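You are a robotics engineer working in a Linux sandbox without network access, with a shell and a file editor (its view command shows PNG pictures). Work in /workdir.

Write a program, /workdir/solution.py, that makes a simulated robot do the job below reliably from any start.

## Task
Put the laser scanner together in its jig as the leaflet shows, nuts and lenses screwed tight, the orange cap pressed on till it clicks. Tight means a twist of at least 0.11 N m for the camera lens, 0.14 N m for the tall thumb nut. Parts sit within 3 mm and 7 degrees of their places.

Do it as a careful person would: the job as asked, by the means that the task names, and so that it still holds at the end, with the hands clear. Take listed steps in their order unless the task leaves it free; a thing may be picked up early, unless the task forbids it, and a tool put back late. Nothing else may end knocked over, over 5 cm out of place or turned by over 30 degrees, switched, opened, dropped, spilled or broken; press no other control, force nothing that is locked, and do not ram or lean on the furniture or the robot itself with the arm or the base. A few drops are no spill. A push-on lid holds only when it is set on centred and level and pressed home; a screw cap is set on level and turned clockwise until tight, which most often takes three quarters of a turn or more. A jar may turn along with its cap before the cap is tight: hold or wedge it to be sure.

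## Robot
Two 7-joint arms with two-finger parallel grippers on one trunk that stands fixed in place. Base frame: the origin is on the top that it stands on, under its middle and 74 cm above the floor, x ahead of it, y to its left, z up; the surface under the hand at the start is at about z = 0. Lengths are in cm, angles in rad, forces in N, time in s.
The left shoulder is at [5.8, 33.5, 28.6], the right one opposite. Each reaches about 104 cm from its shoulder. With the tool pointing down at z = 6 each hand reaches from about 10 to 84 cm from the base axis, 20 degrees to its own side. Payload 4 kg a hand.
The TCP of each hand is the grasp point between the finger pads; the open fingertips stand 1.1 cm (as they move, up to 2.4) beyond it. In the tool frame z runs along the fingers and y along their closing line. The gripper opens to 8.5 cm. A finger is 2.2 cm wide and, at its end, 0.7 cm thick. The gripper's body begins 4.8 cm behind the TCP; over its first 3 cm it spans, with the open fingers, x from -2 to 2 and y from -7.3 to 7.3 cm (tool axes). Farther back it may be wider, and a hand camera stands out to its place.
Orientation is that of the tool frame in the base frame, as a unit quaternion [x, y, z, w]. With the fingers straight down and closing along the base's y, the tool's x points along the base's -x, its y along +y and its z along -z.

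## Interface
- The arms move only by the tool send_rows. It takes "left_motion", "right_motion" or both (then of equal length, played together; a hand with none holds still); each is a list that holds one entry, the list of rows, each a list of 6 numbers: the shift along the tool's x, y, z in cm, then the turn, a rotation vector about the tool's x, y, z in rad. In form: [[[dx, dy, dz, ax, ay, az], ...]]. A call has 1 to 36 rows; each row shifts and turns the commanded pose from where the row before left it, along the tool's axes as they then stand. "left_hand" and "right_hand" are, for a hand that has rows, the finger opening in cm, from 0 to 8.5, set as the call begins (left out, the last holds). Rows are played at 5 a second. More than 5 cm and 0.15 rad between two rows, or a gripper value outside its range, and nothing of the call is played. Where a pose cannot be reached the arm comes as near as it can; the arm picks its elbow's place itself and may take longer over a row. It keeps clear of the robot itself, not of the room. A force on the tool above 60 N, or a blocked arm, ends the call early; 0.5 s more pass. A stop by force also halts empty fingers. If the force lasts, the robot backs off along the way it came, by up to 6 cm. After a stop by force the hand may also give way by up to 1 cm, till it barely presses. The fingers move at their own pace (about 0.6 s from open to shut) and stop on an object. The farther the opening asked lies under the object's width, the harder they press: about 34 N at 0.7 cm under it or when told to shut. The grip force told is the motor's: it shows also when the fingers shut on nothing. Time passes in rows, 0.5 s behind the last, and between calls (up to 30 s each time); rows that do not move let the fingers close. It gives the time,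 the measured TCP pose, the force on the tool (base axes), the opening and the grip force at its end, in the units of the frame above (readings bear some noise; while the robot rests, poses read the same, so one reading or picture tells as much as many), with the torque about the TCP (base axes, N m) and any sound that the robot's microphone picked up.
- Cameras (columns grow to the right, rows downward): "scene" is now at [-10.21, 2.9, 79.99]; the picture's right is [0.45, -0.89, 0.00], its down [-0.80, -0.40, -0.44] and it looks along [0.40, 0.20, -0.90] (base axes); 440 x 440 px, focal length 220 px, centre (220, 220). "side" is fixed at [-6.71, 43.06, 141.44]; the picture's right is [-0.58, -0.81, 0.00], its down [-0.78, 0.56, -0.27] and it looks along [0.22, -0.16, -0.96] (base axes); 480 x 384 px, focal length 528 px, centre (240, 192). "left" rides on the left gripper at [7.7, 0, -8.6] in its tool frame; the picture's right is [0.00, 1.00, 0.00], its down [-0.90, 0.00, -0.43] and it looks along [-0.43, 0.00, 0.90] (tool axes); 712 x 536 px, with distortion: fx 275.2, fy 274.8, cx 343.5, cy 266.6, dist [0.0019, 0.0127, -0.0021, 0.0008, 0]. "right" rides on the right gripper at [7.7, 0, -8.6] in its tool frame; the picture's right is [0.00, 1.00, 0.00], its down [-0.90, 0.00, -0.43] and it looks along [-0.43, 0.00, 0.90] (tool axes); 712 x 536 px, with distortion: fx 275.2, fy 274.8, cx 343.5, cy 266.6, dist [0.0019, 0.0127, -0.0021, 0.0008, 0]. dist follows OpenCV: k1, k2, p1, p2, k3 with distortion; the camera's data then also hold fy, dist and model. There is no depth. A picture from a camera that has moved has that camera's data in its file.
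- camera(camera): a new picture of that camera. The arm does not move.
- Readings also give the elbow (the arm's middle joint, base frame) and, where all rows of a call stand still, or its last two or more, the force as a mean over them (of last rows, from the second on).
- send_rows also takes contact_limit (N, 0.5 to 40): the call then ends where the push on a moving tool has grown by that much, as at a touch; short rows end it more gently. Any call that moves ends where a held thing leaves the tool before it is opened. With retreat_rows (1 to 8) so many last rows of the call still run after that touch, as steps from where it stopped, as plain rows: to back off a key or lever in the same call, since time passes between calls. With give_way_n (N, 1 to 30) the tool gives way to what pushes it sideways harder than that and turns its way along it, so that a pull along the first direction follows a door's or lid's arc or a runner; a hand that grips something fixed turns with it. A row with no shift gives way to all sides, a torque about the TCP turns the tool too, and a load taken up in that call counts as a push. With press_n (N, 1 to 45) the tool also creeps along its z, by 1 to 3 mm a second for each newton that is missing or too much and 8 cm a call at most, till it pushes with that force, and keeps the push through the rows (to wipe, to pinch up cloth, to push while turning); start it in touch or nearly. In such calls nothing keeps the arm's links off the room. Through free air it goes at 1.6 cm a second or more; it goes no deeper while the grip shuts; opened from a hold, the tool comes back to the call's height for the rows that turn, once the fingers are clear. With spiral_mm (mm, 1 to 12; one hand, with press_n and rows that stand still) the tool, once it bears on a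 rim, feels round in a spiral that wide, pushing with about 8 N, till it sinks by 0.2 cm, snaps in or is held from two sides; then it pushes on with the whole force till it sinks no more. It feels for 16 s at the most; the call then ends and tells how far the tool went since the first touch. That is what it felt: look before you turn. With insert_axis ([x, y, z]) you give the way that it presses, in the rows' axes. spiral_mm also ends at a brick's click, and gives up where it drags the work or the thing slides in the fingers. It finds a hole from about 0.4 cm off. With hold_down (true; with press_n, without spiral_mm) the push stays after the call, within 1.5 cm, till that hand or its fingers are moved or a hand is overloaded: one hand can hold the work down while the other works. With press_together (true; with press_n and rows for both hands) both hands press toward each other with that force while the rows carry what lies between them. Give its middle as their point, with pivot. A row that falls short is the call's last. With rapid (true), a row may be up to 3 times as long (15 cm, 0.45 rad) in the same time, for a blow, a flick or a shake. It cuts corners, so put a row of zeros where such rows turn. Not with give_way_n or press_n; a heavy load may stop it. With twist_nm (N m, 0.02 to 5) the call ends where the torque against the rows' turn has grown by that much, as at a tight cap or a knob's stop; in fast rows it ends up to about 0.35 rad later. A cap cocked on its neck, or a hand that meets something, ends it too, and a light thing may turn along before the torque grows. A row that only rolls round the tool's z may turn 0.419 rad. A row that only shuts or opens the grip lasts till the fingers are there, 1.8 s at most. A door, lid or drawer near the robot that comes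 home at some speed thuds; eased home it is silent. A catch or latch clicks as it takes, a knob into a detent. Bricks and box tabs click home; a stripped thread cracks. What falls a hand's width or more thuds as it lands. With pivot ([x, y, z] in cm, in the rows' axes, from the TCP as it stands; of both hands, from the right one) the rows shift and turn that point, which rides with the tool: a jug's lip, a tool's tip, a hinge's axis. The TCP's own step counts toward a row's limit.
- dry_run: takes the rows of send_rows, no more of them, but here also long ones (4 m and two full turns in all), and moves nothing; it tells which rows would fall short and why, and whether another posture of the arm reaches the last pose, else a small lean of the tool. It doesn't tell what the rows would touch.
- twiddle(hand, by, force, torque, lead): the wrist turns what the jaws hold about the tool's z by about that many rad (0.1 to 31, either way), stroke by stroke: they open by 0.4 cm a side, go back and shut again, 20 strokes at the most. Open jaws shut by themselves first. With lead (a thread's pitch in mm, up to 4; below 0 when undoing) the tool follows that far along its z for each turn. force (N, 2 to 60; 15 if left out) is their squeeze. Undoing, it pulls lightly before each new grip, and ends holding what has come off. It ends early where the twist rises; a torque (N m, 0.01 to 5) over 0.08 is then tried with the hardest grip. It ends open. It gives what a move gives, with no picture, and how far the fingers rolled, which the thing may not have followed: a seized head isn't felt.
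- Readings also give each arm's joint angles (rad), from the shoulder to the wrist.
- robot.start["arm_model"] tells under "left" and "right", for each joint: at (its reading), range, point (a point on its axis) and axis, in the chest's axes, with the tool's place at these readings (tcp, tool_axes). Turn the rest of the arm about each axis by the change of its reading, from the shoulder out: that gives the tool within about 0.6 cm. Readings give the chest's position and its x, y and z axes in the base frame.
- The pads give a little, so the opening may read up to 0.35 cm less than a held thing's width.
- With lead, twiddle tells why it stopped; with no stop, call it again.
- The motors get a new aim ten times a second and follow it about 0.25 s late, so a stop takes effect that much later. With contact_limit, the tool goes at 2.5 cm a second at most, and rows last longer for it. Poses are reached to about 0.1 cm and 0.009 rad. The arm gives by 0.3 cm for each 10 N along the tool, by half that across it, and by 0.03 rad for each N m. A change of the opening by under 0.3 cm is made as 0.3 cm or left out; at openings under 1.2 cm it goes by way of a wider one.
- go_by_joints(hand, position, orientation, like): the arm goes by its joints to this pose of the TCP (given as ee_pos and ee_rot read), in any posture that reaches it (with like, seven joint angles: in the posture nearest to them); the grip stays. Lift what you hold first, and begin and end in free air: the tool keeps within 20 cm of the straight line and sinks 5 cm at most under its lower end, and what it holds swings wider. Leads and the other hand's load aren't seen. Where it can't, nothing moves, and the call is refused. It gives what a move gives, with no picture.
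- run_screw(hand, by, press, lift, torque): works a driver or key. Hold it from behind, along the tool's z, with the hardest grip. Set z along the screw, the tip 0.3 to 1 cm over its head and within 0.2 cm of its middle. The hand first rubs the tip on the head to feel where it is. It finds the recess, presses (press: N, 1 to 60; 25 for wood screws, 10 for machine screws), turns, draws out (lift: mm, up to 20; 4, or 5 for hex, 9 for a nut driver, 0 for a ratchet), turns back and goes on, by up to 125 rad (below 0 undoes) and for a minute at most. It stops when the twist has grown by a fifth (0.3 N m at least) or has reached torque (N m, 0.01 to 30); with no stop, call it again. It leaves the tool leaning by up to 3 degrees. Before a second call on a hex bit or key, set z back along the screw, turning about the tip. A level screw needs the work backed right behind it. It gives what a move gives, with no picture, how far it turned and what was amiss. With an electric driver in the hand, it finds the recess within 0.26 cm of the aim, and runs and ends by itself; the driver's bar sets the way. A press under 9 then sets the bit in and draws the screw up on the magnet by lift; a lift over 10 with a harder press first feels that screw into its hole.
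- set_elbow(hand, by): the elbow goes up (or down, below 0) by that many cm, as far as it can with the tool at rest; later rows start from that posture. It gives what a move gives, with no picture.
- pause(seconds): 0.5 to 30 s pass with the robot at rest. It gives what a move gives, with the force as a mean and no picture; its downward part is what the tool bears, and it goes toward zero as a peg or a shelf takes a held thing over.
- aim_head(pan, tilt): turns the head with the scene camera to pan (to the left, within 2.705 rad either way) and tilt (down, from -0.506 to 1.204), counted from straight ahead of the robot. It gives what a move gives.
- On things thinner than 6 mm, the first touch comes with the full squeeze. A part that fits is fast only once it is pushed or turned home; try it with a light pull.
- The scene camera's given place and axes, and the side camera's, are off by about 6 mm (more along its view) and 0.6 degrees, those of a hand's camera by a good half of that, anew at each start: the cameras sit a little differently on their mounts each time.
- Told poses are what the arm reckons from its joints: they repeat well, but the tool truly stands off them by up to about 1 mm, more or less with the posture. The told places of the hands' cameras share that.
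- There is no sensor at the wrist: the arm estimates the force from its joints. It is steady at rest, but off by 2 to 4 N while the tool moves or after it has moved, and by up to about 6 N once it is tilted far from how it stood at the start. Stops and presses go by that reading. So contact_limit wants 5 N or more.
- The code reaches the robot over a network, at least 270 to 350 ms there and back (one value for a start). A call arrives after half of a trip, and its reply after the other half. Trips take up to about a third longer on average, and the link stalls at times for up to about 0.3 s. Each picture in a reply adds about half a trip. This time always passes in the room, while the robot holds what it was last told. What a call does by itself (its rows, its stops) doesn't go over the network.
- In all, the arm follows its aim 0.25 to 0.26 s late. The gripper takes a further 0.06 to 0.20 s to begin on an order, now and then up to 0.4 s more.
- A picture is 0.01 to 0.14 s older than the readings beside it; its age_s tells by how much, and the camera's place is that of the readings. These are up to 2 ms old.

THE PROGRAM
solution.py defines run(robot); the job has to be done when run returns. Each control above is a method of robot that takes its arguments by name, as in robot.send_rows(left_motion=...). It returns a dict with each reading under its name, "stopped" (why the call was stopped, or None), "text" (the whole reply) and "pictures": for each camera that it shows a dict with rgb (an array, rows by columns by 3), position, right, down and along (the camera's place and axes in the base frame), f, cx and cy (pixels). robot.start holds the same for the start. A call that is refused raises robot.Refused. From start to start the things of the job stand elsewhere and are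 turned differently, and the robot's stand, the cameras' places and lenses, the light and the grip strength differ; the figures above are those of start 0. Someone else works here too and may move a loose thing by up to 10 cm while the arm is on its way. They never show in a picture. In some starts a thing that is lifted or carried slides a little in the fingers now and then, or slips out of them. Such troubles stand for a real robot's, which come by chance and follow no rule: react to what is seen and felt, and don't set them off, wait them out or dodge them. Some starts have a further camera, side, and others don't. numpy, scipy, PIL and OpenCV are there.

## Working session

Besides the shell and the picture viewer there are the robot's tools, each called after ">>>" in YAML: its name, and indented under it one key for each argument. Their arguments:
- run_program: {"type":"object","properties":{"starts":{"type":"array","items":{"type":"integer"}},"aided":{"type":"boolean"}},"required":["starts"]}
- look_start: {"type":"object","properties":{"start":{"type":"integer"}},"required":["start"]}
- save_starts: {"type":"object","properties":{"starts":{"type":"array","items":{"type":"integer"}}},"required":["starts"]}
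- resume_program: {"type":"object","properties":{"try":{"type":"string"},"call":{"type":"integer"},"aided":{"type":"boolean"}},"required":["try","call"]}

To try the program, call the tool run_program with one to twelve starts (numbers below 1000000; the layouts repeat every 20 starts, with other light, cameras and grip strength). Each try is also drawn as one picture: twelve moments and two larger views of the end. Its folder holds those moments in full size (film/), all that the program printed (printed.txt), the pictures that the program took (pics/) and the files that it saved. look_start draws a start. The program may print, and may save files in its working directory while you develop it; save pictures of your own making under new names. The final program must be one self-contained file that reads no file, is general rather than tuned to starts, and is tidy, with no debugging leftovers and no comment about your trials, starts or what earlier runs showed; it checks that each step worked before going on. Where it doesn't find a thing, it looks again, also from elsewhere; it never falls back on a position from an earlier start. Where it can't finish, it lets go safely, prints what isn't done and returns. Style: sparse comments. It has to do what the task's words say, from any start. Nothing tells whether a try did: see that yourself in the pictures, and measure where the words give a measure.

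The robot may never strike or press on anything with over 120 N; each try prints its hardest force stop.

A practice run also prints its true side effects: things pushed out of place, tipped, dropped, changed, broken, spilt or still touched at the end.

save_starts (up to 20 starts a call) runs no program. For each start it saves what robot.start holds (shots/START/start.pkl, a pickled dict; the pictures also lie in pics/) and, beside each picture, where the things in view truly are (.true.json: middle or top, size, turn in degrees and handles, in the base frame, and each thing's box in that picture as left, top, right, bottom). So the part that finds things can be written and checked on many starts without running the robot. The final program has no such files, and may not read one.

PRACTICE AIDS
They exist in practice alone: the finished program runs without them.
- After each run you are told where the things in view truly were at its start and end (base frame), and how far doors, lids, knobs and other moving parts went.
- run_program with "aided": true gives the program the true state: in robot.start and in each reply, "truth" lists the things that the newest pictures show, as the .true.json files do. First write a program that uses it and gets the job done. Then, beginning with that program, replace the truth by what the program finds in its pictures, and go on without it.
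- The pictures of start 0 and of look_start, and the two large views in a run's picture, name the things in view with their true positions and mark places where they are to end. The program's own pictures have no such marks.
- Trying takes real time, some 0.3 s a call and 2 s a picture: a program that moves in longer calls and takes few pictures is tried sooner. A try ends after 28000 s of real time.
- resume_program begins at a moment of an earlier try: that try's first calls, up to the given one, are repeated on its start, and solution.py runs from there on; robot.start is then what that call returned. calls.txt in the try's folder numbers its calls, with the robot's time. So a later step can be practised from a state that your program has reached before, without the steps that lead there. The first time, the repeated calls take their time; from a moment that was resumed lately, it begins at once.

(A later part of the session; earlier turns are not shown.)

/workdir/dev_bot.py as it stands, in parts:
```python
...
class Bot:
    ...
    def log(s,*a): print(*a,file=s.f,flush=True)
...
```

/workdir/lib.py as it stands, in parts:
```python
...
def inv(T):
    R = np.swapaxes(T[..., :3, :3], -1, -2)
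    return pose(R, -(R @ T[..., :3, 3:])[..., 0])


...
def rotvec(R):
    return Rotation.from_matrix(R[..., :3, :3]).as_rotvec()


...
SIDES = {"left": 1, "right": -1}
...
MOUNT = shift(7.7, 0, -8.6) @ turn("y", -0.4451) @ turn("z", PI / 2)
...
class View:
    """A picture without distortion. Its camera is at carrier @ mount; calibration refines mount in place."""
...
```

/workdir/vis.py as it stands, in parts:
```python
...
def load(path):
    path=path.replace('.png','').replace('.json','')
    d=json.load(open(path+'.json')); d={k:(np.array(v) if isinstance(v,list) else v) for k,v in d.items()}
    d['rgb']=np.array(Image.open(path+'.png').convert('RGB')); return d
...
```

```bash
cd /workdir && ls runs | grep 014; for s in 0 1 3 5 9; do echo "#### $s"; grep -n -B4 'fell short' runs/014_start$s/log.txt | cut -c1-420 | head -24; done
```

```text
014_start0
014_start1
014_start11
014_start17
014_start18
014_start3
014_start4
014_start5
014_start7
014_start9
#### 0
139-[201 t466 c58]       . send_rows right {'contact_limit': 5} p [33.34 22.98  7.17] F [-1.4 -1.2 -0.6] w 1.3 g 33.3 STOP stopped in row 12 (right hand): the force on the tool changed by as much as was asked; the commanded pose now lies on the row's line, as far along as the tool got stopped in row 12 (right hand): the force on the tool changed by as much as was asked; the commanded pose now lies on the row's line, 
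140-[201 t466 c58]     lower stopped -0.02 above
141-[202 t469 c58]     . send_rows right {'press_n': 8} p [33.32 23.06  7.16] F [-2.9 -4.5  7.9] w 1.3 g 33.6  
142-[203 t470 c58]   . send_rows right {'right_hand': 2.02} p [33.32 23.05  7.17] F [-1.3 -0.7 -1. ] w 2.05 g 0.0  
143:[204 t473 c58] !!! SETBACK Setback the right arm fell short:  @ ['assemble', 'attempt', 'let_go', 'move']
--
240-[344 t769 c89]       . send_rows right {'contact_limit': 5} p [26.59 25.75  5.59] F [ 0.4 -2.5 -1.3] w 2.99 g 33.1 STOP stopped in row 11 (right hand): the force on the tool changed by as much as was asked; the commanded pose now lies on the row's line, as far along as the tool got stopped in row 11 (right hand): the force on the tool changed by as much as was asked; the commanded pose now lies on the row's line,
241-[344 t769 c89]     lower stopped -0.06 above
242-[345 t772 c89]     . send_rows right {'press_n': 8} p [26.6  25.8   5.57] F [-1.2 -6.2  7.6] w 2.99 g 33.9  
243-[346 t774 c89]   . send_rows right {'right_hand': 3.8} p [26.61 25.79  5.58] F [ 0.2 -2.3 -1.9] w 3.82 g 0.1  
244:[347 t775 c89] !!! SETBACK Setback the right arm fell short:  @ ['assemble', 'attempt', 'let_go', 'move']
#### 1
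169-[254 t545 c62]       . send_rows right {'contact_limit': 5} p [31.99 25.19  5.53] F [1.8 0.3 0.7] w 3.0 g 33.9 STOP stopped in row 11 (right hand): the force on the tool changed by as much as was asked; the commanded pose now lies on the row's line, as far along as the tool got stopped in row 11 (right hand): the force on the tool changed by as much as was asked; the commanded pose now lies on the row's line, as 
170-[254 t545 c62]     lower stopped 0.08 above
171-[255 t547 c62]     . send_rows right {'press_n': 8} p [32.   25.22  5.51] F [ 1.1 -2.   7.5] w 3.0 g 34.2  
172-[256 t549 c62]   . send_rows right {'right_hand': 3.8} p [31.98 25.21  5.51] F [2.1 0.7 0.2] w 3.79 g 0.1  
173:[257 t551 c62] !!! SETBACK Setback the right arm fell short:  @ ['assemble', 'attempt', 'let_go', 'move']
--
197-[291 t617 c70]     . send_rows left {'left_hand': 0.0} p [ 35.11 -22.11   3.84] F [1.4 1.  1.3] w 3.0 g 34.0  
198-[292 t619 c70]   insert
199-[296 t627 c70]     . send_rows left {} p [31.89 24.98  9.91] F [-0.1  3.8 10.4] w 3.0 g 34.0  
200-[297 t628 c70]     . send_rows left {} p [32.13 24.91  8.92] F [ 0.   3.9 29.5] w 3.0 g 33.6  
201:[297 t628 c70] !!! SETBACK Setback the left arm fell short:  @ ['assemble', 'attempt', 'insert', 'move']
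#### 3
153-[223 t493 c61]       . send_rows right {'contact_limit': 5} p [28.15 13.24  5.64] F [-1.7 -0.5 -2. ] w 2.99 g 30.9 STOP stopped in row 11 (right hand): the force on the tool changed by as much as was asked; the commanded pose now lies on the row's line, as far along as the tool got stopped in row 11 (right hand): the force on the tool changed by as much as was asked; the commanded pose now lies on the row's line,
154-[223 t493 c61]     lower stopped 0.12 above
155-[224 t495 c61]     . send_rows right {'press_n': 8} p [28.16 13.27  5.62] F [-3.  -3.1  7.4] w 2.99 g 30.5  
156-[225 t497 c61]   . send_rows right {'right_hand': 3.8} p [28.15 13.26  5.63] F [-1.5 -0.7 -2.9] w 3.81 g 0.0  
157:[226 t499 c61] !!! SETBACK Setback the right arm fell short:  @ ['assemble', 'attempt', 'let_go', 'move']
#### 5
45-[66 t195 c45]       . send_rows left {'contact_limit': 5} p [35.43 22.16  4.66] F [-0.9  0.5 -1.3] w 5.8 g 45.1 STOP stopped in row 3 (left hand): the force on the tool changed by as much as was asked; the commanded pose now lies on the row's line, as far along as the tool got stopped in row 3 (left hand): the force on the tool changed by as much as was asked; the commanded pose now lies on the row's line, as far 
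46-[66 t195 c45]     lower stopped 0.77 above
47-[67 t198 c45]     . send_rows left {'press_n': 8} p [35.44 22.16  4.38] F [-2.  -0.1  4.7] w 5.8 g 44.6  
48-[68 t215 c45]     . send_rows left {'press_n': 8, 'spiral_mm': 4} p [35.34 22.28  4.37] F [ 3.2 -2.4  6.4] w 5.8 g 44.4  the left tool went since the first touch: [-0.11, 0.13, -0.01]
49:[70 t217 c45] !!! SETBACK Setback the left arm fell short:  @ ['assemble', 'attempt', 'insert', 'move']
--
83-[116 t307 c53]       . send_rows left {'contact_limit': 5} p [35.47 22.28  4.46] F [-0.5  0.2 -1. ] w 5.8 g 44.7 STOP stopped in row 3 (left hand): the force on the tool changed by as much as was asked; the commanded pose now lies on the row's line, as far along as the tool got stopped in row 3 (left hand): the force on the tool changed by as much as was asked; the commanded pose now lies on the row's line, as far
84-[116 t307 c53]     lower stopped 0.74 above
85-[117 t309 c53]     . send_rows left {'press_n': 8} p [35.49 22.26  4.42] F [-1.7  1.8  6.2] w 5.8 g 44.6  
86-[118 t326 c53]     . send_rows left {'press_n': 8, 'spiral_mm': 4} p [35.43 22.22  4.31] F [ 3.9 -5.1  5.6] w 5.8 g 44.7  the left tool went since the first touch: [-0.06, -0.05, -0.13]
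87:[120 t328 c53] !!! SETBACK Setback the left arm fell short:  @ ['assemble', 'attempt', 'insert', 'move']
#### 9
46-[65 t185 c47]       . send_rows left {'contact_limit': 5} p [32.47 24.51  4.95] F [-0.1 -0.4 -0.9] w 5.81 g 42.5 STOP stopped in row 3 (left hand): the force on the tool changed by as much as was asked; the commanded pose now lies on the row's line, as far along as the tool got stopped in row 3 (left hand): the force on the tool changed by as much as was asked; the commanded pose now lies on the row's line, as far
47-[65 t185 c47]     lower stopped 1.02 above
48-[66 t187 c47]     . send_rows left {'press_n': 8} p [32.45 24.51  4.72] F [0.8 3.  4. ] w 5.81 g 42.7  
49-[67 t204 c47]     . send_rows left {'press_n': 8, 'spiral_mm': 4} p [32.55 24.6   4.43] F [ 1.  -0.1  9. ] w 5.81 g 42.5  the left tool went since the first touch: [0.09, 0.08, -0.27]
50:[69 t207 c47] !!! SETBACK Setback the left arm fell short:  @ ['assemble', 'attempt', 'insert', 'move']
--
157-[226 t490 c62]       . send_rows right {'contact_limit': 5} p [25.53 23.74  5.56] F [ 0.8 -1.8  1.4] w 3.0 g 42.6 STOP stopped in row 11 (right hand): the force on the tool changed by as much as was asked; the commanded pose now lies on the row's line, as far along as the tool got stopped in row 11 (right hand): the force on the tool changed by as much as was asked; the commanded pose now lies on the row's line, 
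158-[226 t490 c62]     lower stopped 0.00 above
159-[227 t493 c62]     . send_rows right {'press_n': 8} p [25.54 23.75  5.55] F [ 0.2 -2.6  7.1] w 3.0 g 43.2  
160-[228 t495 c62]   . send_rows right {'right_hand': 3.8} p [25.53 23.73  5.55] F [ 1.9 -1.6  0.8] w 3.81 g 0.0  
161:[229 t496 c62] !!! SETBACK Setback the right arm fell short:  @ ['assemble', 'attempt', 'let_go', 'move']
--
171-[241 t519 c65]     . send_rows right {'contact_limit': 8} p [ 47.92 -10.34   4.45] F [ 0.6 -1.2  1.9] w 4.4 g 0.1  
172-[242 t520 c65]     . send_rows right {'right_hand': 0.0} p [ 47.92 -10.34   4.46] F [ 1.  -1.4  2. ] w 3.0 g 43.0  
173-[243 t522 c65]   insert
174-[247 t532 c65]     . send_rows right {} p [25.55 23.9   9.71] F [-2.3 -8.6 28.9] w 3.0 g 42.9  
175:[247 t532 c65] !!! SETBACK Setback the right arm fell short:  @ ['assemble', 'attempt', 'insert', 'move']
```

```bash
cd /workdir && sed -n 196,210p runs/014_start0/calls.txt | cut -c1-600; sed -n 128,146p runs/014_start0/log.txt | cut -c1-260
```

```text
196 458.7 s go_by_joints
197 460.0 s send_rows
198 461.3 s send_rows
199 461.7 s camera
200 463.0 s send_rows
201 466.4 s send_rows
202 468.7 s send_rows
203 470.5 s send_rows
204 472.6 s send_rows
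205 474.5 s send_rows
206 480.2 s go_by_joints
207 480.5 s camera
208 482.9 s go_by_joints
209 483.3 s camera
210 488.9 s go_by_joints
[187 t440 c58]   find ['laser'] pics [49, 50, 51]
[187 t440 c58]      0.58 laser [ 39.9  -20.72   2.1 ] tilt 0 | true tilt 0 err [ 0.   -0.12  0.  ]
[187 t440 c58]   plan right w1.22 play 1.4 cost 1.7 lean 0 hold [ 0.   -0.    3.21] seat
[187 t440 c58]   pick
[188 t443 c58]     . send_rows right {'right_hand': 2.62} p [ 39.85 -16.25  10.48] F [-0.9  0.4 -1.4] w 2.63 g 0.0  
[190 t446 c58]     fit pick 0.30 pics [52] moved [-0.03 -0.05 -0.01] 0.4deg laser [ 39.87 -20.77   2.09] tilt 0 | true tilt 0 err [-0.03 -0.17 -0.01]
[192 t450 c58]     . send_rows right {'contact_limit': 8} p [ 39.9  -20.67   5.25] F [-1.4 -0.5 -1.2] w 2.63 g 0.1  
[193 t452 c58]     . send_rows right {'right_hand': 0.0} p [ 39.91 -20.66   5.28] F [-1.4 -0.4 -0.8] w 1.3 g 33.6  
[194 t454 c58]   insert
[199 t461 c58]     held merit 0.25 moved [ 0.05 -0.    0.02] [ 0.07 -0.76  0.  ] laser [33.21 22.85  6.34] tilt 1 | true tilt 1 err [ 0.01 -0.05  0.04] err [-0.01 -0.09  0.07]
[199 t461 c58]     align dz 0.06 moved [0.02 0.05] jig [33.25 22.97  1.19] tilt 0 | true tilt 0 err [ 0.05 -0.13 -0.01] dyaw 0.3
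[201 t466 c58]       . send_rows right {'contact_limit': 5} p [33.34 22.98  7.17] F [-1.4 -1.2 -0.6] w 1.3 g 33.3 STOP stopped in row 12 (right hand): the force on the tool changed by as much as was asked; the commanded pose now lies on the row's line, as far 
[201 t466 c58]     lower stopped -0.02 above
[202 t469 c58]     . send_rows right {'press_n': 8} p [33.32 23.06  7.16] F [-2.9 -4.5  7.9] w 1.3 g 33.6  
[203 t470 c58]   . send_rows right {'right_hand': 2.02} p [33.32 23.05  7.17] F [-1.3 -0.7 -1. ] w 2.05 g 0.0  
[204 t473 c58] !!! SETBACK Setback the right arm fell short:  @ ['assemble', 'attempt', 'let_go', 'move']
[204 t473 c58] === attempt Step(name='laser', x=0, y=0, foot=0.4, entry=1.0, host='shell')
[204 t473 c58]   survey
[205 t474 c58]     . send_rows right {'right_hand': 8.5} p [33.29 22.91 12.61] F [-1.7  0.4 -2.6] w 8.53 g 0.1  
```

```bash
cd /workdir && grep -rl "joints allow" runs/*/*.txt | head; f=$(grep -rl "joints allow" runs/*/*.txt | head -1); grep -m1 -B22 -A6 "joints allow" $f | cut -c1-300; for s in 0 1 3 9 11 18; do echo "## $s"; grep -A3 "let_go', 'move" runs/014_start$s/log.txt | grep send_rows | cut -c1-200; done
```

```text
runs/002_start3/printed.txt
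runs/004_start0/printed.txt
runs/004_start10/printed.txt
runs/004_start17/printed.txt
runs/005_start18/printed.txt
runs/010_start18/log.txt
runs/011_start18/log.txt
runs/012_start18/log.txt
/workdir/runs/002_start3 ['.link', 'solution.py', 'printed.txt', 'pics'] solution.py
[{'name': 'assembly jig', 'centre': [29.9, 6.3, 1.2], 'size': [25.0, 11.0, 2.4], 'yaw': -75.0, 'tilt': 0, 'foot_top_z': [0.0, 2.4]}, {'name': 'back shell', 'centre': [43.7, 41.6, 3.9], 'size': [21.4, 5.8, 5.0], 'yaw': -102.0, 'tilt': 3, 'foot_top_z': [0.8, 7.1]}, {'name': 'flat battery', 'centre': [
['Refused', 'start']
1.9046132564544678 dict_keys(['stopped', 'text', 'time_s', 'left_ee_pos', 'left_ee_rot', 'left_contact_force', 'left_wrist_torque', 'left_width', 'left_gripper_force', 'left_joint angles', 'left_elbow', 'right_ee_pos', 'right_ee_rot', 'right_contact_force', 'right_wrist_torque', 'right_width', 'righ
left_ee_pos: [45.14, 8.78, 27.81]
left_ee_rot: [-0.001, 1.0, 0.0, -0.001]
left_contact_force: [0.1, 0.0, -0.3]
left_wrist_torque: [-0.01, 0.02, 0.0]
left_width: 8.52
left_gripper_force: 0.2
## 0
[205 t474 c58]     . send_rows right {'right_hand': 8.5} p [33.29 22.91 12.61] F [-1.7  0.4 -2.6] w 8.53 g 0.1  
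[348 t777 c89]     . send_rows right {'right_hand': 8.5} p [26.67 25.72 10.93] F [-1.7 -1.1 -1. ] w 8.53 g 0.0  
## 1
## 3
[227 t501 c61]     . send_rows right {'right_hand': 8.5} p [28.12 13.11 11.13] F [-2.2 -2.6 -3.1] w 8.52 g 0.0  
## 9
[230 t498 c62]   . send_rows right {'right_hand': 8.5} p [25.55 23.65 11.06] F [ 0.4 -0.7  0.1] w 8.51 g 0.2  
## 11
[527 t1444 c96]     . send_rows right {'right_hand': 8.5} p [27.88  3.99 13.46] F [ 1.3 -1.6  0. ] w 8.52 g 0.1  
## 18
[469 t1294 c95]     . send_rows right {'right_hand': 8.5} p [36.04  8.97 13.35] F [ 0.8 -1.3 -1.9] w 8.53 g 0.0  
```

```bash
cd /workdir && cat dev_bot.py; ls runs | tr '\n' ' '
```

```text
import json,pickle
np.set_printoptions(precision=2,suppress=True,linewidth=150)
NAMES={'assembly jig':'jig','back shell':'shell','flat battery':'battery','circuit card':'card','front cover':'cover','laser module':'laser','camera module':'camera','lamp ring':'ring','camera lens':'lens','tall thumb nut':'nut','laser window cap':'cap','optics parts board':'optics board','casing parts board':'casing board','laser scanner leaflet':'leaflet'}
class Bot:
    def __init__(s,robot):
        s.r=robot; s.last=robot.start; s.f=open('log.txt','w')
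        if 'left_ee_pos' not in s.last: s.last=robot.pause(seconds=0.5)
        s.cmd={h:s.meas(h) for h in SIDES}
    def log(s,*a): print(*a,file=s.f,flush=True)
    def meas(s,h): return pose(Rotation.from_quat(s.last[h+'_ee_rot']).as_matrix(),s.last[h+'_ee_pos'])
    def state(s,h,tag):
        L=s.last; extra=[l for l in L['text'].split('\n') if not l.startswith(('left_','right_','time_s','chest','head'))]
        s.log(f'{tag}: t{L["time_s"]:.0f} p',np.array(L[h+'_ee_pos']),'F',np.array(L[h+'_contact_force']),'M',np.array(L[h+'_wrist_torque']),'w',L[h+'_width'],'g',L[h+'_gripper_force'],L['stopped'],' | '.join(extra))
    def play(s,h,path,width=None,tag=None,**kw):
        P=np.r_[s.cmd[h][None],path]; D=inv(P[:-1])@P[1:]
        rows=np.c_[D[:,:3,3],rotvec(D)].tolist()
        if width is not None: kw[h+'_hand']=width
        for i in range(0,len(rows),36): s.last=s.r.send_rows(**{h+'_motion':[rows[i:i+36]]},**kw)
        s.cmd[h]=path[-1]
        g=gap(s.meas(h),s.cmd[h])
        if g[0]>0.3 or g[1]>0.02 or s.last['stopped'] or 'press_n' in kw: s.cmd[h]=s.meas(h); tag=tag or 'miss'
        if tag: s.state(h,tag)
    def still(s,h,n=1,**kw): s.play(h,np.array([s.cmd[h]]*n),**kw)
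    def to(s,h,G,step=3.0,**kw): s.play(h,line(s.cmd[h],G,step),**kw)
    def up(s,h,dz,step=3.0,**kw): s.to(h,raised(s.cmd[h],dz),step,**kw)
    def call(s,name,h,**kw):
        s.last=getattr(s.r,name)(hand=h,**kw); s.cmd[h]=s.meas(h); s.state(h,name); s.log('   yaw',np.degrees(yaw_of(s.cmd[h])).round(1),'tilt',np.degrees(PI-tilt_of(s.cmd[h])).round(1))
    def travel(s,h,G,width=None):
        cmd=s.cmd; q0=np.array(s.last[h+'_joint angles']); q1=inverse(h,G,0.)
        assert slack(q1)>0,q1
        t=np.linspace(0,1,60); P=forward(h,q0+t[:,None]*(q1-q0))[7]
        P[:,:3,3]+=(1-t[:,None])*(cmd[h]-P[0])[:3,3]+t[:,None]*(G-P[-1])[:3,3]
        d,a=gap(P[:-1],P[1:]); c=np.r_[0,np.cumsum(np.maximum(d/4,a/0.125))]
        n=int(c[-1])+1; u=np.interp(np.linspace(0,c[-1],n+1)[1:],c,t)
        Q=forward(h,q0+u[:,None]*(q1-q0))[7]
        Q[:,:3,3]=np.array([np.interp(u,t,P[:,k,3]) for k in range(3)]).T; Q[-1]=G
        s.play(h,Q,width)
    def truth(s,cam,*names,ref=None):
        r=s.r.camera(camera=cam); out={}
        for t in r['truth']:
            k=NAMES[t['name']]; out.setdefault(k,[]).append(t)
            if k in names:
                c=np.array(t['centre']); 
                if ref is None or norm(c-ref[:3,3])<14: s.log('   truth',k,c,t['yaw'],t['tilt'],t['foot_top_z'],'' if ref is None else apply(inv(ref),c[None])[0])
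        return out
def tp(name,t): return flat(*t['centre'],np.radians(t['yaw']))@(shift(0.7) if name=='shell' else np.eye(4))
002_start3 003_start3 004_start0 004_start10 004_start17 005_start18 006_start18 007_start0 007_start6 008_start1 008_start10 008_start11 008_start12 008_start13 008_start2 008_start3 008_start4 008_start5 008_start7 008_start8 008_start9 009_start14 009_start15 009_start16 009_start17 009_start18 009_start19 010_start18 011_start18 012_start18 013_start17 013_start18 013_start5 014_start0 014_start1 014_start11 014_start17 014_start18 014_start3 014_start4 014_start5 014_start7 014_start9 
```

```bash
cd /workdir && cat data.py | head -50; cat > t23.py <<'E'
from data import *
import pickle
np.set_printoptions(precision=3,suppress=True,linewidth=170)
for d in ['008_start1','008_start5','009_start17']:
    S=pickle.load(open(f'runs/{d}/shots.pkl','rb'))
    sh=S['shots'] if isinstance(S,dict) else S
    fs=[f for f in sorted(glob.glob(f'runs/{d}/pics/*.png'),key=lambda f:int(os.path.basename(f).split('_')[0])) if '/000_' not in f]
    A=[];B=[]
    for s,f in zip(sh,fs):
        if s['side'] not in SIDES: continue
        v=View(vis.load(f),MOUNT.copy())
        A.append(np.r_[(v.carrier-s['meas'])[:3,3],np.degrees(rotvec(v.carrier@inv(s['meas'])))])
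        B.append(np.r_[(v.carrier-s['cmd'])[:3,3],np.degrees(rotvec(v.carrier@inv(s['cmd'])))])
    A=np.array(A);B=np.array(B)
    print(d,len(A),'\n carrier-meas',A.mean(0),A.std(0),'\n carrier-cmd ',B.mean(0),B.std(0))
E
python t23.py
```

```text
import glob,json,pickle,os
import numpy as np
from PIL import Image
import lib
from lib import *
import vis
np.set_printoptions(precision=2,suppress=True,linewidth=170)
NAMES={'assembly jig':'jig','back shell':'shell','flat battery':'battery','circuit card':'card','front cover':'cover','laser module':'laser','camera module':'camera','lamp ring':'ring','camera lens':'lens','tall thumb nut':'nut','laser window cap':'cap','optics parts board':'optics board','casing parts board':'casing board','laser scanner leaflet':'leaflet'}
def dataset(s,mounts=None):
    d=[x for x in glob.glob(f'/workdir/runs/00[789]_start{s}')][0]
    D=pickle.load(open(d+'/shots.pkl','rb'))
    fs=[f for f in sorted(glob.glob(d+'/pics/*.png')) if '/000_' not in f]
    assert len(fs)==len(D['shots'])
    if mounts is None:
        f=f'/workdir/cache/mount{s}.pkl'
        mounts=pickle.load(open(f,'rb')) if os.path.exists(f) else {h:MOUNT.copy() for h in SIDES}
    V=[]
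    for f,sh in zip(fs,D['shots']):
        v=View(vis.load(f),mounts[sh['side']],8.5); v.side=sh['side']; v.tag=sh['tag']; v.shot=sh; V.append(v)
    T={}
    for tr in [D['truth']]+[sh['truth'] for sh in D['shots']]:
        for t in tr:
            k=NAMES[t['name']]; L=T.setdefault(k,[])
            if not any(norm(np.array(u['centre'])-t['centre'])<1 for u in L): L.append(t)
    return V,T,mounts,D['table']
def overlay(v,items,X,half,size=400,gamma=0.8,dots=True):
    uv=v.project(np.array([X],float))[0]; h=half*v.f[0]/apply(inv(v.camera),np.array([X],float))[0,2]; k=size/2/h
    M=np.array([[1/k,0,uv[0]-h],[0,1/k,uv[1]-h]])
    im=cv2.warpAffine(v.rgb,M,(size,size),flags=cv2.INTER_CUBIC|cv2.WARP_INVERSE_MAP)
    im=(255*(im/255.)**gamma).astype(np.uint8)
    for sh,T in items:
        m=EdgeMatch(v,sh,T,0.1)
        for p in (m.uv-uv+h)*k: cv2.circle(im,tuple(np.int32(np.round(p*16))),12,(255,0,255),-1,cv2.LINE_AA,4)
    return im
def topview(v,T,z,hx,hy,res=0.04,g=1.0):
    U,W=np.meshgrid(np.arange(-hx,hx,res),np.arange(hy,-hy,-res))
    uv=v.project(apply(T,np.stack([U,W,0*U+z],-1)))
    im=(255*(lookup(v.rgb,uv[...,0],uv[...,1],cv2.INTER_CUBIC)/255.)**0.7).astype(np.uint8)
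    for x in np.arange(-int(hx),hx,g):
        for y in np.arange(-int(hy),hy,g): cv2.circle(im,(int(round((x+hx)/res)),int(round((hy-y)/res))),2 if x==0 or y==0 else 1,(255,0,0),-1)
    return im
class Prior:
    def __init__(s,sig): s.sig=np.array(sig,float); s.size=len(sig)
    def __call__(s,x): return x/s.sig
008_start1 30 
 carrier-meas [-0.061 -0.108  0.024 -0.055  0.039 -0.042] [0.027 0.039 0.05  0.102 0.121 0.078] 
 carrier-cmd  [-0.017 -0.069  0.008  0.02   0.045  0.029] [0.071 0.051 0.057 0.086 0.121 0.142]
008_start5 32 
 carrier-meas [-0.098  0.019  0.001 -0.036 -0.032  0.022] [0.035 0.042 0.034 0.092 0.101 0.102] 
 carrier-cmd  [-0.095  0.041 -0.017  0.017 -0.148  0.092] [0.052 0.051 0.051 0.115 0.124 0.19 ]
009_start17 28 
 carrier-meas [ 0.08   0.026  0.008 -0.049  0.031 -0.088] [0.036 0.037 0.045 0.109 0.073 0.095] 
 carrier-cmd  [ 0.097  0.016 -0.018 -0.078  0.087 -0.079] [0.051 0.03  0.056 0.122 0.132 0.118]
```

```bash
cd /workdir && cat > lg.sh <<'E'
#!/bin/bash
# lg.sh run start from to : compact log
awk -v a=$3 -v b=$4 '{n=substr($1,2)+0; if(n>=a&&n<=b) print}' runs/$1_start$2/log.txt | sed -e 's/stopped in row \([0-9]*\) ([a-z]* hand): the force on the tool changed.*/touch r\1/' -e 's/ c[0-9]*\]/]/' -e 's/send_rows //' -e "s/'//g" -e 's/  */ /g' -e 's/\[ /[/g' | cut -c1-${5:-210}
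E
chmod +x lg.sh; ./lg.sh 014 5 52 125; echo; ./lg.sh 014 9 55 100
```

```text
[52 t167] . left {left_hand: 7.199999999999999} p [37.37 56.98 12.38] F [0.2 1. 1.2] w 7.24 g 0.1 
[54 t169] fit pick 0.69 pics [20] moved [-0. 0.01 0.02] 0.2deg shell [38.99 53. 3.98] tilt 3 | true tilt 4 err [-0.21 0. 0.08] dyaw -0.0
[56 t173] . left {contact_limit: 8} p [39.16 53.02 3.75] F [-3.4 -0.1 0.9] w 7.24 g 0.0 
[57 t175] . left {left_hand: 0.0} p [39.15 53.04 3.76] F [-3.2 -1.2 0.2] w 5.8 g 44.7 
[58 t176] insert
[63 t190] held merit 0.41 moved [-0. -0.01 0.1 ] [-0.61 -1.06 0.21] shell [35.26 22.31 6.05] tilt 1 | true tilt 1 err [-0.15 -0.02 0.55] dyaw -0.2 err [-0.12 0.04 -0.05]
[63 t190] align dz -0.01 moved [-0.04 -0.08] jig [35.33 22.19 1.2 ] tilt 0 | true tilt 0 err [-0.17 -0.01 0. ] dyaw -0.4
[65 t194] . left {contact_limit: 5} p [35.44 22.18 4.75] F [-1. 1.2 -0.3] w 5.8 g 45.1 STOP touch r5
[66 t195] . left {contact_limit: 5} p [35.43 22.16 4.66] F [-0.9 0.5 -1.3] w 5.8 g 45.1 STOP touch r3
[66 t195] lower stopped 0.77 above
[67 t198] . left {press_n: 8} p [35.44 22.16 4.38] F [-2. -0.1 4.7] w 5.8 g 44.6 
[68 t215] . left {press_n: 8, spiral_mm: 4} p [35.34 22.28 4.37] F [3.2 -2.4 6.4] w 5.8 g 44.4 the left tool went since the first touch: [-0.11, 0.13, -0.01]
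[70 t217] !!! SETBACK Setback the left arm fell short: @ [assemble, attempt, insert, move]
[70 t217] put_aside
[70 t217] set_down
[75 t229] . left {contact_limit: 5} p [25.67 73.5 2.83] F [-0.3 0.1 1.7] w 5.8 g 44.6 STOP touch r10
[76 t231] . left {contact_limit: 5} p [25.73 73.45 2.85] F [-0.4 -0.7 1.8] w 5.8 g 44.6 STOP touch r4
[76 t231] lower stopped 0.53 above
[77 t232] . left {left_hand: 7.199999999999999} p [25.66 73.38 2.81] F [0.8 -1. 0.1] w 7.24 g 0.1 
[78 t234] === attempt Step(name=shell, x=0, y=0, foot=0, entry=0.9, host=jig)
[78 t234] plan left w5.8 play 1.4 cost 1.9 lean 0 hold [-0. 0. -0.26] seat
[79 t236] . left {left_hand: 8.5} p [25.55 73.35 8.82] F [-1.9 -1.5 0.3] w 8.52 g 0.0 
[86 t247] find [shell] pics [22, 23, 24]
[86 t247] 0.97 shell [25.55 73.46 2.51] tilt 0 | true tilt 0 err [-0.15 -0.03 0.01] dyaw -0.3
[86 t247] plan left w5.8 play 1.4 cost 1.9 lean 0 hold [-0. 0. -0.26] seat
[86 t247] pick
[87 t253] . left {left_hand: 7.199999999999999} p [30.62 72.83 10.51] F [-0.3 -1. -0.5] w 7.24 g 0.0 
[89 t257] fit pick 0.72 pics [25] moved [0.01 -0.01 0.06] 0.4deg shell [25.57 73.44 2.56] tilt 0 | true tilt 0 err [-0.13 -0.04 0.06] dyaw -0.4
[91 t262] . left {contact_limit: 8} p [25.68 73.39 2.34] F [0.7 -0.1 0.3] w 7.24 g 0.0 
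[92 t263] . left {left_hand: 0.0} p [25.69 73.39 2.35] F [0.5 0.3 0. ] w 5.8 g 44.6 
[93 t265] . left {} p [25.69 73.41 4.19] F [0.5 1.5 -0.3] w 0.0 g 35.8 STOP stopped in row 4 (left hand): the held thing left the tool; the commanded pose is now the measured one stopped in row 4 (left hand): t
[93 t265] !!! SETBACK Slip the shell slipped out @ [assemble, attempt, pick, move, rows, call]
[93 t265] === attempt Step(name=shell, x=0, y=0, foot=0, entry=0.9, host=jig)
[94 t267] . left {left_hand: 8.5} p [25.68 73.41 4.18] F [0.5 1.4 -0.2] w 8.52 g 0.1 
[100 t275] find [shell] pics [26, 27, 28]
[100 t275] 0.95 shell [25.54 73.46 2.52] tilt 0 | true tilt 0 err [-0.16 -0.03 0.02] dyaw -0.4
[100 t275] plan left w5.8 play 1.4 cost 1.9 lean 0 hold [-0. 0. -0.26] seat
[100 t275] pick
[101 t280] . left {left_hand: 7.199999999999999} p [28.64 76.48 9.39] F [-0.5 0.1 -1.3] w 7.24 g 0.0 
[103 t283] fit pick 0.71 pics [29] moved [0.02 -0.03 0.04] 0.3deg shell [25.55 73.43 2.56] tilt 0 | true tilt 0 err [-0.15 -0.06 0.06] dyaw -0.4
[105 t288] . left {contact_limit: 8} p [25.69 73.41 2.36] F [-1.5 1.2 0.8] w 7.24 g 0.0 
[106 t289] . left {left_hand: 0.0} p [25.7 73.41 2.37] F [-0.8 0.9 0.9] w 5.8 g 44.8 
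[107 t291] insert
[113 t301] held merit 0.58 moved [0.07 -0.02 0.04] [-0.13 -0.2 0.03] shell [35.16 22.11 6.16] tilt 0 | true tilt 0 err [-0.16 -0.11 0.06] dyaw -0.2 err [-0.18 -0. -0. ]
[113 t301] align dz -0.03 moved [-0. -0.] jig [35.33 22.18 1.2 ] tilt 0 | true tilt 0 err [-0.17 -0.02 0. ] dyaw -0.4
[115 t305] . left {contact_limit: 5} p [35.49 22.26 4.43] F [-0.2 0.1 1.4] w 5.8 g 45.1 STOP touch r6
[116 t307] . left {contact_limit: 5} p [35.47 22.28 4.46] F [-0.5 0.2 -1. ] w 5.8 g 44.7 STOP touch r3
[116 t307] lower stopped 0.74 above
[117 t309] . left {press_n: 8} p [35.49 22.26 4.42] F [-1.7 1.8 6.2] w 5.8 g 44.6 
[118 t326] . left {press_n: 8, spiral_mm: 4} p [35.43 22.22 4.31] F [3.9 -5.1 5.6] w 5.8 g 44.7 the left tool went since the first touch: [-0.06, -0.05, -0.13]
[120 t328] !!! SETBACK Setback the left arm fell short: @ [assemble, attempt, insert, move]
[120 t328] put_aside
[120 t328] set_down
[121 t331] . left {} p [35.03 22.61 16.54] F [-0.7 0.8 -1.2] w 0.0 g 36.5 STOP stopped in row 5 (left hand): the held thing left the tool; the commanded pose is now the measured one stopped in row 5 (left hand)
[122 t334] Traceback (most recent call last):
[122 t334] END placed 0 rss 339

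[56 t171] . left {contact_limit: 8} p [42.29 58.93 4.04] F [-1.1 1. 1.6] w 7.25 g 0.0 
[57 t173] . left {left_hand: 0.0} p [42.3 58.93 4.09] F [-0.4 0.1 1.6] w 5.81 g 42.7 
[58 t175] insert
[62 t180] held merit 0.22 moved [0.01 -0.06 0.01] [-0.34 1.09 0. ] shell [32.55 24.52 6.14] tilt 1 | true tilt 1 err [-0.05 -0.09 0.74] dyaw 0.0 err [-0.13 -0.08 -0.04]
[62 t180] align dz -0.01 moved [-0.05 -0.04] jig [32.62 24.49 1.21] tilt 0 | true tilt 0 err [-0.08 -0.11 0.01] dyaw -0.1
[64 t184] . left {contact_limit: 5} p [32.43 24.52 5. ] F [-0.8 -0.1 -0.1] w 5.81 g 42.6 STOP touch r4
[65 t185] . left {contact_limit: 5} p [32.47 24.51 4.95] F [-0.1 -0.4 -0.9] w 5.81 g 42.5 STOP touch r3
[65 t185] lower stopped 1.02 above
[66 t187] . left {press_n: 8} p [32.45 24.51 4.72] F [0.8 3. 4. ] w 5.81 g 42.7 
[67 t204] . left {press_n: 8, spiral_mm: 4} p [32.55 24.6 4.43] F [1. -0.1 9. ] w 5.81 g 42.5 the left tool went since the first touch: [0.09, 0.08, -0.27]
[69 t207] !!! SETBACK Setback the left arm fell short: @ [assemble, attempt, insert, move]
[69 t207] put_aside
[69 t207] set_down
[75 t220] . left {contact_limit: 5} p [26.52 77.96 2.95] F [-1.7 -1.4 1.3] w 5.81 g 42.4 STOP touch r9
[76 t221] . left {contact_limit: 5} p [26.52 77.87 2.94] F [-1.1 -0.2 1.6] w 5.81 g 43.1 STOP touch r4
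[76 t221] lower stopped 0.61 above
[77 t223] . left {left_hand: 7.199999999999999} p [26.51 77.87 2.94] F [-0.4 -0.9 0.8] w 7.25 g 0.0 
[78 t224] === attempt Step(name=shell, x=0, y=0, foot=0, entry=0.9, host=jig)
[78 t224] plan left w5.8 play 1.4 cost 1.7 lean 0 hold [-0. -0. -0.26] seat
[79 t226] . left {left_hand: 8.5} p [26.64 77.87 8.96] F [-1.7 -0.1 0.6] w 8.51 g 0.1 
[85 t234] find [shell] pics [22, 23, 24]
[85 t234] 0.80 shell [26.58 77.82 2.53] tilt 0 | true tilt 0 err [-0.12 -0. 0.03] dyaw -0.0
[85 t234] plan left w5.8 play 1.4 cost 1.7 lean 0 hold [-0. -0. -0.26] seat
[85 t234] pick
[86 t238] . left {left_hand: 7.199999999999999} p [29.81 81.02 10.86] F [-1. -0.2 1. ] w 7.25 g 0.0 
[88 t242] fit pick 0.60 pics [25] moved [-0.01 0. 0.07] 0.3deg shell [26.57 77.83 2.59] tilt 0 | true tilt 0 err [-0.13 -0. 0.09] dyaw 0.1
[90 t246] . left {contact_limit: 8} p [26.67 77.85 2.36] F [-1.4 0.7 0.9] w 7.25 g 0.0 
[91 t248] . left {left_hand: 0.0} p [26.68 77.86 2.38] F [-1. 0.5 2.6] w 5.81 g 42.8 
[92 t249] insert
[97 t258] held merit 0.47 moved [0.04 0.01 0.05] [-0.07 -0.55 -0.04] shell [32.55 24.41 6.12] tilt 1 | true tilt 1 err [-0.05 -0.11 0.02] dyaw -0.2 err [-0.11 -0.08 -0.03]
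[97 t258] align dz 0.00 moved [0.04 0.03] jig [32.66 24.52 1.21] tilt 0 | true tilt 0 err [-0.04 -0.08 0.01] dyaw -0.2
[99 t262] . left {contact_limit: 5} p [32.72 24.59 3.9 ] F [0.1 -0.9 -0.9] w 5.81 g 42.9 STOP touch r9
[99 t262] lower stopped 0.05 above
[100 t265] . left {press_n: 8} p [32.73 24.56 3.85] F [-2.8 0.7 4.3] w 5.81 g 42.7 
```

```bash
cd /workdir && for s in 0 1 3 4 5 7 9 11 17 18; do echo "## $s"; grep -E "held merit|lower stopped|Slip" runs/014_start$s/log.txt | sed -e 's/ t[0-9]* c[0-9]*\]/]/' -e 's/  */ /g' -e 's/\[ /[/g' -e 's/moved \[[^]]*\] \[[^]]*\]//' -e 's/ err \[[^]]*\]$//' -e 's/held merit//' -e 's/\([a-z]\) \[[^]]*\] tilt/\1 t/' -e 's/lower stopped/L/' -e 's/above//' -e 's/| true tilt/T/' | awk '/ L /{printf " L%s",$3; next}{printf "\n%s",$0}' | cut -c1-120; echo; done
```

```text
## 0

[61]  0.51  shell t 1 T 1 err [0.02 -0.1 0.01] dyaw 0.2 L-0.02
[92]  0.22  card t 1 T 0 err [0.02 -0.09 -0.09] dyaw 0.5 L-0.03
[124]  0.33  battery t 0 T 1 err [-0.02 -0.09 -0.08] dyaw 0.5 L-0.06 L-0.10 L-0.05
[199]  0.25  laser t 1 T 1 err [0.01 -0.05 0.04] L-0.02
[255]  0.25  laser t 1 T 1 err [-0.01 -0.23 0.04] L0.00
[284]  0.35  camera t 1 T 1 err [-0.02 -0.13 -0.01] dyaw 0.1 L0.07 L0.02
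[342]  0.27  camera t 1 T 0 err [0.06 -0.06 -0.04] dyaw 0.4 L-0.06

## 1

[63]  0.43  shell t 0 T 0 err [-0.16 -0.16 0.04] dyaw 0.4 L0.12
[95]  0.23  card t 0 T 1 err [-0.03 -0.2 0.04] dyaw 0.1 L0.12 L-0.01
[146] !!! SETBACK Slip the battery slipped out @ ['assemble', 'attempt', 'insert', 'travel', 'fly', 'swing', 'call'] L-0
[189]  0.28  battery t 0 T 178 err [-0.09 -0.17 0.01] dyaw 0.4 L0.16
[222]  0.17  laser t 0 T 1 err [-0.15 -0.25 -0. ] L-0.13
[252]  0.33  camera t 0 T 1 err [-0.24 -0.2 -0. ] dyaw 0.3 L0.08

## 3

[61]  0.58  shell t 0 T 0 err [0.15 0.13 0.11] dyaw 0.2 L0.04
[95]  0.23  card t 0 T 0 err [0.12 -0.07 0.02] dyaw 0.2 L0.03
[128]  0.33  battery t 0 T 1 err [0.08 0.09 0.03] dyaw 0.0 L-0.11
[158]  0.31  laser t 1 T 1 err [0.06 0.1 0.07] L-0.02
[187]  0.32  camera t 0 T 1 err [0.1 0.13 0.02] dyaw 0.2 L0.03
[221]  0.40  camera t 1 T 1 err [0.1 -0.04 0.12] dyaw -0.2 L0.12

## 4

[62]  0.49  shell t 0 T 0 err [0.09 -0.12 0.07] dyaw 0.0 L-0.05
[95]  0.25  card t 0 T 0 err [0.04 -0.09 -0.08] dyaw -0.2 L0.02
[127]  0.31  battery t 1 T 2 err [-0.03 -0.05 -0.08] dyaw -0.0 L-0.05
[157]  0.30  laser t 1 T 0 err [-0.01 0.01 -0.1 ] L-0.09
[186]  0.28  camera t 1 T 1 err [0.01 -0.09 0.01] dyaw 0.1 L0.58
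[220]  0.36  camera t 0 T 1 err [0.02 -0.1 0.06] dyaw 0.1 L0.68
[256]  0.54  cover t 0 T 0 err [-0.05 0. 0. ] dyaw -0.2 L-0.23
[285]  0.45  nut t 1 T 2 err [-0.02 -0.2 -0.07] L-0.12
[324]  0.32  nut t 0 T 0 err [-0.02 -0.08 -0.14] L-0.23
[395]  0.45  ring t 2 T 0 err [-0.04 -0.07 0.04] L0.09
[426]  0.48  ring t 0 T 1 err [-0.06 -0.01 -0.05] L-0.03 L-0.06 L-0.06
[500]  0.27  cap t 1 T 1 err [-0.03 -0.1 -0.01] L0.22
[529]  0.27  lens t 0 T 2 err [-0.06 -0.12 -0.14] L-0.11 L-0.05
[607]  0.37  lens t 4 T 1 err [-0.03 -0.09 -0.19] L-0.13

## 5

[63]  0.41  shell t 1 T 1 err [-0.15 -0.02 0.55] dyaw -0.2 L0.77 L0.53
[93] !!! SETBACK Slip the shell slipped out @ ['assemble', 'attempt', 'pick', 'move', 'rows', 'call']
[113]  0.58  shell t 0 T 0 err [-0.16 -0.11 0.06] dyaw -0.2 L0.74
 raise Slip(f"the {self.held.kind.name} slipped out")
<run_path>.Slip: the shell slipped out

## 7

[65]  0.48  shell t 1 T 1 err [-0.08 0.1 0.03] dyaw -0.1 L0.10
[96]  0.63  card t 1 T 0 err [-0.1 0.1 0.09] dyaw 0.6 L0.01
[127]  0.27  battery t 0 T 2 err [-0.18 0.13 -0.13] dyaw -0.4 L0.03
[162]  0.12  laser t 0 T 2 err [0.09 0.09 -0.04] L0.88
[194]  0.15  camera t 0 T 2 err [0.16 0.09 -0.01] dyaw -0.4 L0.81
[226]  0.18  camera t 2 T 0 err [0.15 0.08 -0.05] dyaw 0.3 L0.84
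[262]  0.47  cover t 0 T 0 err [-0.04 0.1 -0.03] dyaw 0.4 L-0.10
[296]  0.09  nut t 1 T 1 err [0.03 0.18 0.09] L-0.02
[362]  0.09  nut t 1 T 2 err [0.03 0.14 -0.03]

## 9

[62]  0.22  shell t 1 T 1 err [-0.05 -0.09 0.74] dyaw 0.0 L1.02 L0.61
[97]  0.47  shell t 1 T 1 err [-0.05 -0.11 0.02] dyaw -0.2 L0.05
[128]  0.17  card t 0 T 0 err [-0.03 -0.09 -0.04] dyaw -0.1 L0.05
[160]  0.29  battery t 1 T 1 err [-0.05 -0.06 -0.1 ] dyaw -0.1 L-0.05
[190]  0.33  laser t 1 T 2 err [-0.02 -0.05 -0.05] L0.00
[224]  0.39  camera t 1 T 1 err [-0.16 -0.11 0. ] dyaw -0.0 L0.00

## 11

[61]  0.51  shell t 0 T 0 err [-0.04 0.04 0.02] dyaw -0.6 L0.01
[95]  0.23  card t 0 T 0 err [-0.03 0.08 0.04] dyaw -0.8 L0.01
[131]  0.50  battery t 1 T 1 err [0.07 -0.03 -0.11] dyaw 0.4 L-0.07 L-0.07
[185]  0.23  laser t 1 T 1 err [0. 0.01 -0.05] L0.01
[215]  0.28  camera t 1 T 0 err [0.03 0. 0.08] dyaw -0.2 L0.15
[246]  0.38  camera t 1 T 0 err [-0.02 0.1 0. ] dyaw -1.1 L-0.01
[276]  0.54  cover t 1 T 0 err [0.01 0.06 -0.02] dyaw -0.3 L0.04
[305]  0.37  nut t 1 T 0 err [-0.05 0.04 0. ] L-0.14
[350]  0.34  nut t 1 T 0 err [-0.01 0.05 -0.03] L-0.14
[390]  0.47  ring t 0 T 1 err [-0.09 0.08 -0.05] L0.02
[423]  0.43  ring t 0 T 1 err [-0.03 0.04 -0.07] L-0.08 L0.00 L0.02
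[521]  0.34  cap t 0 T 1 err [0.05 -0.02 -0.03] L0.22
[566]  0.43  cap t 1 T 2 err [0.01 0.06 -0.02] L1.03
[574]  0.44  cap t 1 T 2 err [-0.04 0.08 -0.03] L1.05

## 17

[61]  0.53  shell t 0 T 0 err [0.21 0.02 0.1 ] dyaw 0.1 L0.06
[95]  0.23  card t 0 T 0 err [0.12 -0.01 -0.02] dyaw -0.1 L0.00
[126]  0.28  battery t 1 T 2 err [-0.01 0.09 -0.09] dyaw -0.2 L0.00
[160]  0.28  laser t 0 T 1 err [0.08 0.03 0.09] L0.07
[190]  0.41  camera t 1 T 0 err [0.08 0. 0.03] dyaw -0.3 L0.09
[220]  0.43  camera t 0 T 1 err [0.1 0.03 0.07] dyaw -0.1 L0.15
[250]  0.56  cover t 0 T 1 err [0.03 0.03 0.04] dyaw -0.2 L0.03
[279]  0.35  nut t 1 T 0 err [0.08 0.09 -0.06] L-0.10
[318]  0.35  nut t 1 T 0 err [0.17 0.04 -0.07] L0.70
[326]  0.19  nut t 2 T 0 err [0.19 0.17 -0.34] L1.01 L-0.50
[357]  0.29  nut t 1 T 0 err [0.15 0.09 0.02]

## 18

[60]  0.52  shell t 0 T 0 err [-0.22 -0.14 0.03] dyaw 0.1 L-0.00
[94]  0.21  card t 0 T 0 err [-0.15 -0.18 0.06] dyaw -0.5 L0.09
[128]  0.40  battery t 1 T 12 err [-0.12 -0.37 -0.13] dyaw -0.4 L0.71
[160]  0.27  laser t 0 T 1 err [-0.27 -0.08 -0.11] L-0.23
[189]  0.38  camera t 1 T 2 err [-0.17 -0.17 0.09] dyaw -0.1 L0.11
[232]  0.37  camera t 0 T 1 err [-0.15 -0.17 0.06] dyaw 0.0 L0.70
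[267]  0.57  cover t 0 T 0 err [-0.23 -0.21 0.02] dyaw 0.1 L0.05
[299]  0.32  nut t 0 T 0 err [-0.05 -0.22 -0.03] L0.02
[359]  0.35  nut t 1 T 0 err [-0.06 -0.12 -0.05] L-0.17
[399]  0.48  ring t 0 T 0 err [-0.24 -0.11 -0.03] L-0.01
[430]  0.52  ring t 2 T 1 err [-0.12 -0.15 0.01] L0.06
[463]  0.40  cap t 0 T 3 err [-0.13 -0.17 0.03] L0.17
[507]  0.45  cap t 1 T 2 err [-0.19 -0.09 -0.06] L0.17
[554]  0.47  cap t 2 T 3 err [-0.11 -0.28 -0.05] L0.12
```

```bash
cd /workdir && grep -h "twiddle" runs/014_start*/log.txt | sed 's/.*STOP//' | grep -o "[a-z][a-z ,]*the [a-z ,]*" | sort | uniq -c | sort -rn | head; for s in 7 17; do echo "## $s"; grep -E "twiddle|screw|doesn" runs/014_start$s/log.txt | sed -e 's/ c[0-9]*\]/]/' -e 's/  */ /g' -e "s/{'by': \([0-9]*\).*} p/by \1 p/" -e 's/STOP \(.\{50\}\).*| *\(.*fingers rolled\)/STOP \1 \2/' | cut -c1-230 | head -24; done
```

```text
     33 the twist at the wrist rose to the torque asked for fingers rolled
     33 the twist at the wrist rose to the torque asked for
      4 it turns too hard, or the strokes slip, at about 
## 7
[300 t611] screw
[301 t628] . twiddle right by 3 p [20.41 16.55 9.42] F [-1.9 1.4 0.7] w 3.27 g 0.1 fingers rolled: 3.002 | strokes: 3
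[303 t688] . twiddle right by 13 p [20.45 16.49 9.28] F [-0.7 -0.2 0.2] w 3.36 g 0.0 fingers rolled: 13.003 | strokes: 6
[305 t747] . twiddle right by 13 p [20.47 16.5 9.14] F [-1. 1.9 0.1] w 3.24 g 0.0 fingers rolled: 13.003 | strokes: 6
[307 t810] . twiddle right by 13 p [20.53 16.54 8.84] F [-1.5 0.5 -0.3] w 3.24 g 0.0 fingers rolled: 9.599 | strokes: 6
[309 t863] . twiddle right by 13 p [20.5 16.54 8.87] F [-0.6 -0.2 -0.9] w 3.24 g 0.0 STOP the twist at the wrist rose to the torque asked for fingers rolled: 6.074 | strokes: 6 | stopped: the twist at the wrist rose to the torque 
[311 t892] . twiddle right by 13 p [20.44 16.43 8.81] F [-0.2 -0.9 1. ] w 3.24 g 0.0 STOP the twist at the wrist rose to the torque asked for fingers rolled: 3.037 | strokes: 4 | stopped: the twist at the wrist rose to the torque 
[313 t939] . twiddle right by 13 p [20.47 16.58 8.75] F [ 0.2 1.4 -0.2] w 3.24 g 0.1 STOP the twist at the wrist rose to the torque asked for fingers rolled: 4.014 | strokes: 7 | stopped: the twist at the wrist rose to the torque 
[315 t956] . twiddle right by 13 p [20.44 16.58 8.73] F [-0.1 1.4 -0.3] w 3.24 g 0.1 STOP the twist at the wrist rose to the torque asked for fingers rolled: 1.03 | strokes: 2 | stopped: the twist at the wrist rose to the torque a
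[317 t972] . twiddle right by 13 p [20.36 16.59 8.72] F [-0.7 0.7 -0.2] w 3.24 g 0.0 STOP the twist at the wrist rose to the torque asked for fingers rolled: 1.03 | strokes: 2 | stopped: the twist at the wrist rose to the torque a
[319 t988] . twiddle right by 13 p [20.5 16.58 8.69] F [-0.4 0.2 -0.5] w 3.24 g 0.1 STOP the twist at the wrist rose to the torque asked for fingers rolled: 0.873 | strokes: 2 | stopped: the twist at the wrist rose to the torque a
[321 t1029] . twiddle right by 13 p [20.43 16.53 8.71] F [ 0.3 -0.6 0.8] w 3.27 g 0.0 STOP the twist at the wrist rose to the torque asked for fingers rolled: 4.381 | strokes: 4 | stopped: the twist at the wrist rose to the torque
[323 t1083] . twiddle right by 13 p [20.47 16.51 8.64] F [ 0.8 -0.9 0.3] w 3.24 g 0.0 STOP the twist at the wrist rose to the torque asked for fingers rolled: 3.787 | strokes: 8 | stopped: the twist at the wrist rose to the torque
[325 t1108] . twiddle right by 13 p [20.51 16.58 8.72] F [-1.2 0.5 0.3] w 3.24 g 0.1 STOP the twist at the wrist rose to the torque asked for fingers rolled: 1.274 | strokes: 3 | stopped: the twist at the wrist rose to the torque 
[327 t1150] . twiddle right by 13 p [20.33 16.59 8.7 ] F [-1.3 -0.7 -0.3] w 3.24 g 0.1 STOP the twist at the wrist rose to the torque asked for fingers rolled: 5.027 | strokes: 5 | stopped: the twist at the wrist rose to the torqu
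[329 t1167] . twiddle right by 13 p [20.43 16.56 8.69] F [-0.7 0.1 0.3] w 3.27 g 0.2 STOP the twist at the wrist rose to the torque asked for fingers rolled: 1.03 | strokes: 2 | stopped: the twist at the wrist rose to the torque a
[331 t1249] . twiddle right by 13 p [20.43 16.56 8.59] F [-1.9 0.9 1.2] w 3.24 g 0.0 STOP the twist at the wrist rose to the torque asked for fingers rolled: 10.42 | strokes: 9 | stopped: the twist at the wrist rose to the torque 
[334 t1253] !!! SETBACK Setback the nut doesn't draw tight @ ['assemble', 'attempt', 'screw']
## 17
[282 t592] screw
[283 t601] . twiddle left by 3 p [24.64 4.44 9.15] F [-0.5 0.5 0.5] w 3.29 g 0.1 fingers rolled: 3.002 | strokes: 2
[285 t670] . twiddle left by 13 p [24.59 4.52 9.22] F [ 1.1 0.9 -1.3] w 3.29 g 0.1 fingers rolled: 13.003 | strokes: 6
[287 t730] . twiddle left by 13 p [24.58 4.54 9.18] F [-0.1 1.6 -0.8] w 3.29 g 0.1 fingers rolled: 13.003 | strokes: 6
[289 t774] . twiddle left by 13 p [24.61 4.55 9.04] F [0.5 0.9 0.2] w 3.29 g 0.1 STOP it turns too hard, or the strokes slip, at about 0.27 N m fingers rolled: 8.203 | strokes: 5 | stopped: it turns too hard, or the strokes slip, 
[291 t843] . twiddle left by 13 p [24.62 4.53 9.45] F [0.1 1.8 0.6] w 3.36 g 0.0 fingers rolled: 13.003 | strokes: 5
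[293 t895] . twiddle left by 13 p [24.66 4.59 8.98] F [ 0.1 1. -0.4] w 3.29 g 0.0 STOP the twist at the wrist rose to the torque asked for fingers rolled: 4.276 | strokes: 5 | stopped: the twist at the wrist rose to the torque ask
[295 t956] . twiddle left by 13 p [24.65 4.61 9.08] F [ 0.3 1.4 -0.6] w 3.29 g 0.0 STOP the twist at the wrist rose to the torque asked for fingers rolled: 8.622 | strokes: 7 | stopped: the twist at the wrist rose to the torque as
[297 t1036] . twiddle left by 13 p [24.57 4.54 9.3 ] F [ 0.1 1.6 -0.3] w 3.41 g 0.0 STOP it turns too hard, or the strokes slip, at about 0.27 N m fingers rolled: 12.287 | strokes: 7 | stopped: it turns too hard, or the strokes sl
[300 t1040] !!! SETBACK Setback the nut doesn't draw tight @ ['assemble', 'attempt', 'screw']
```

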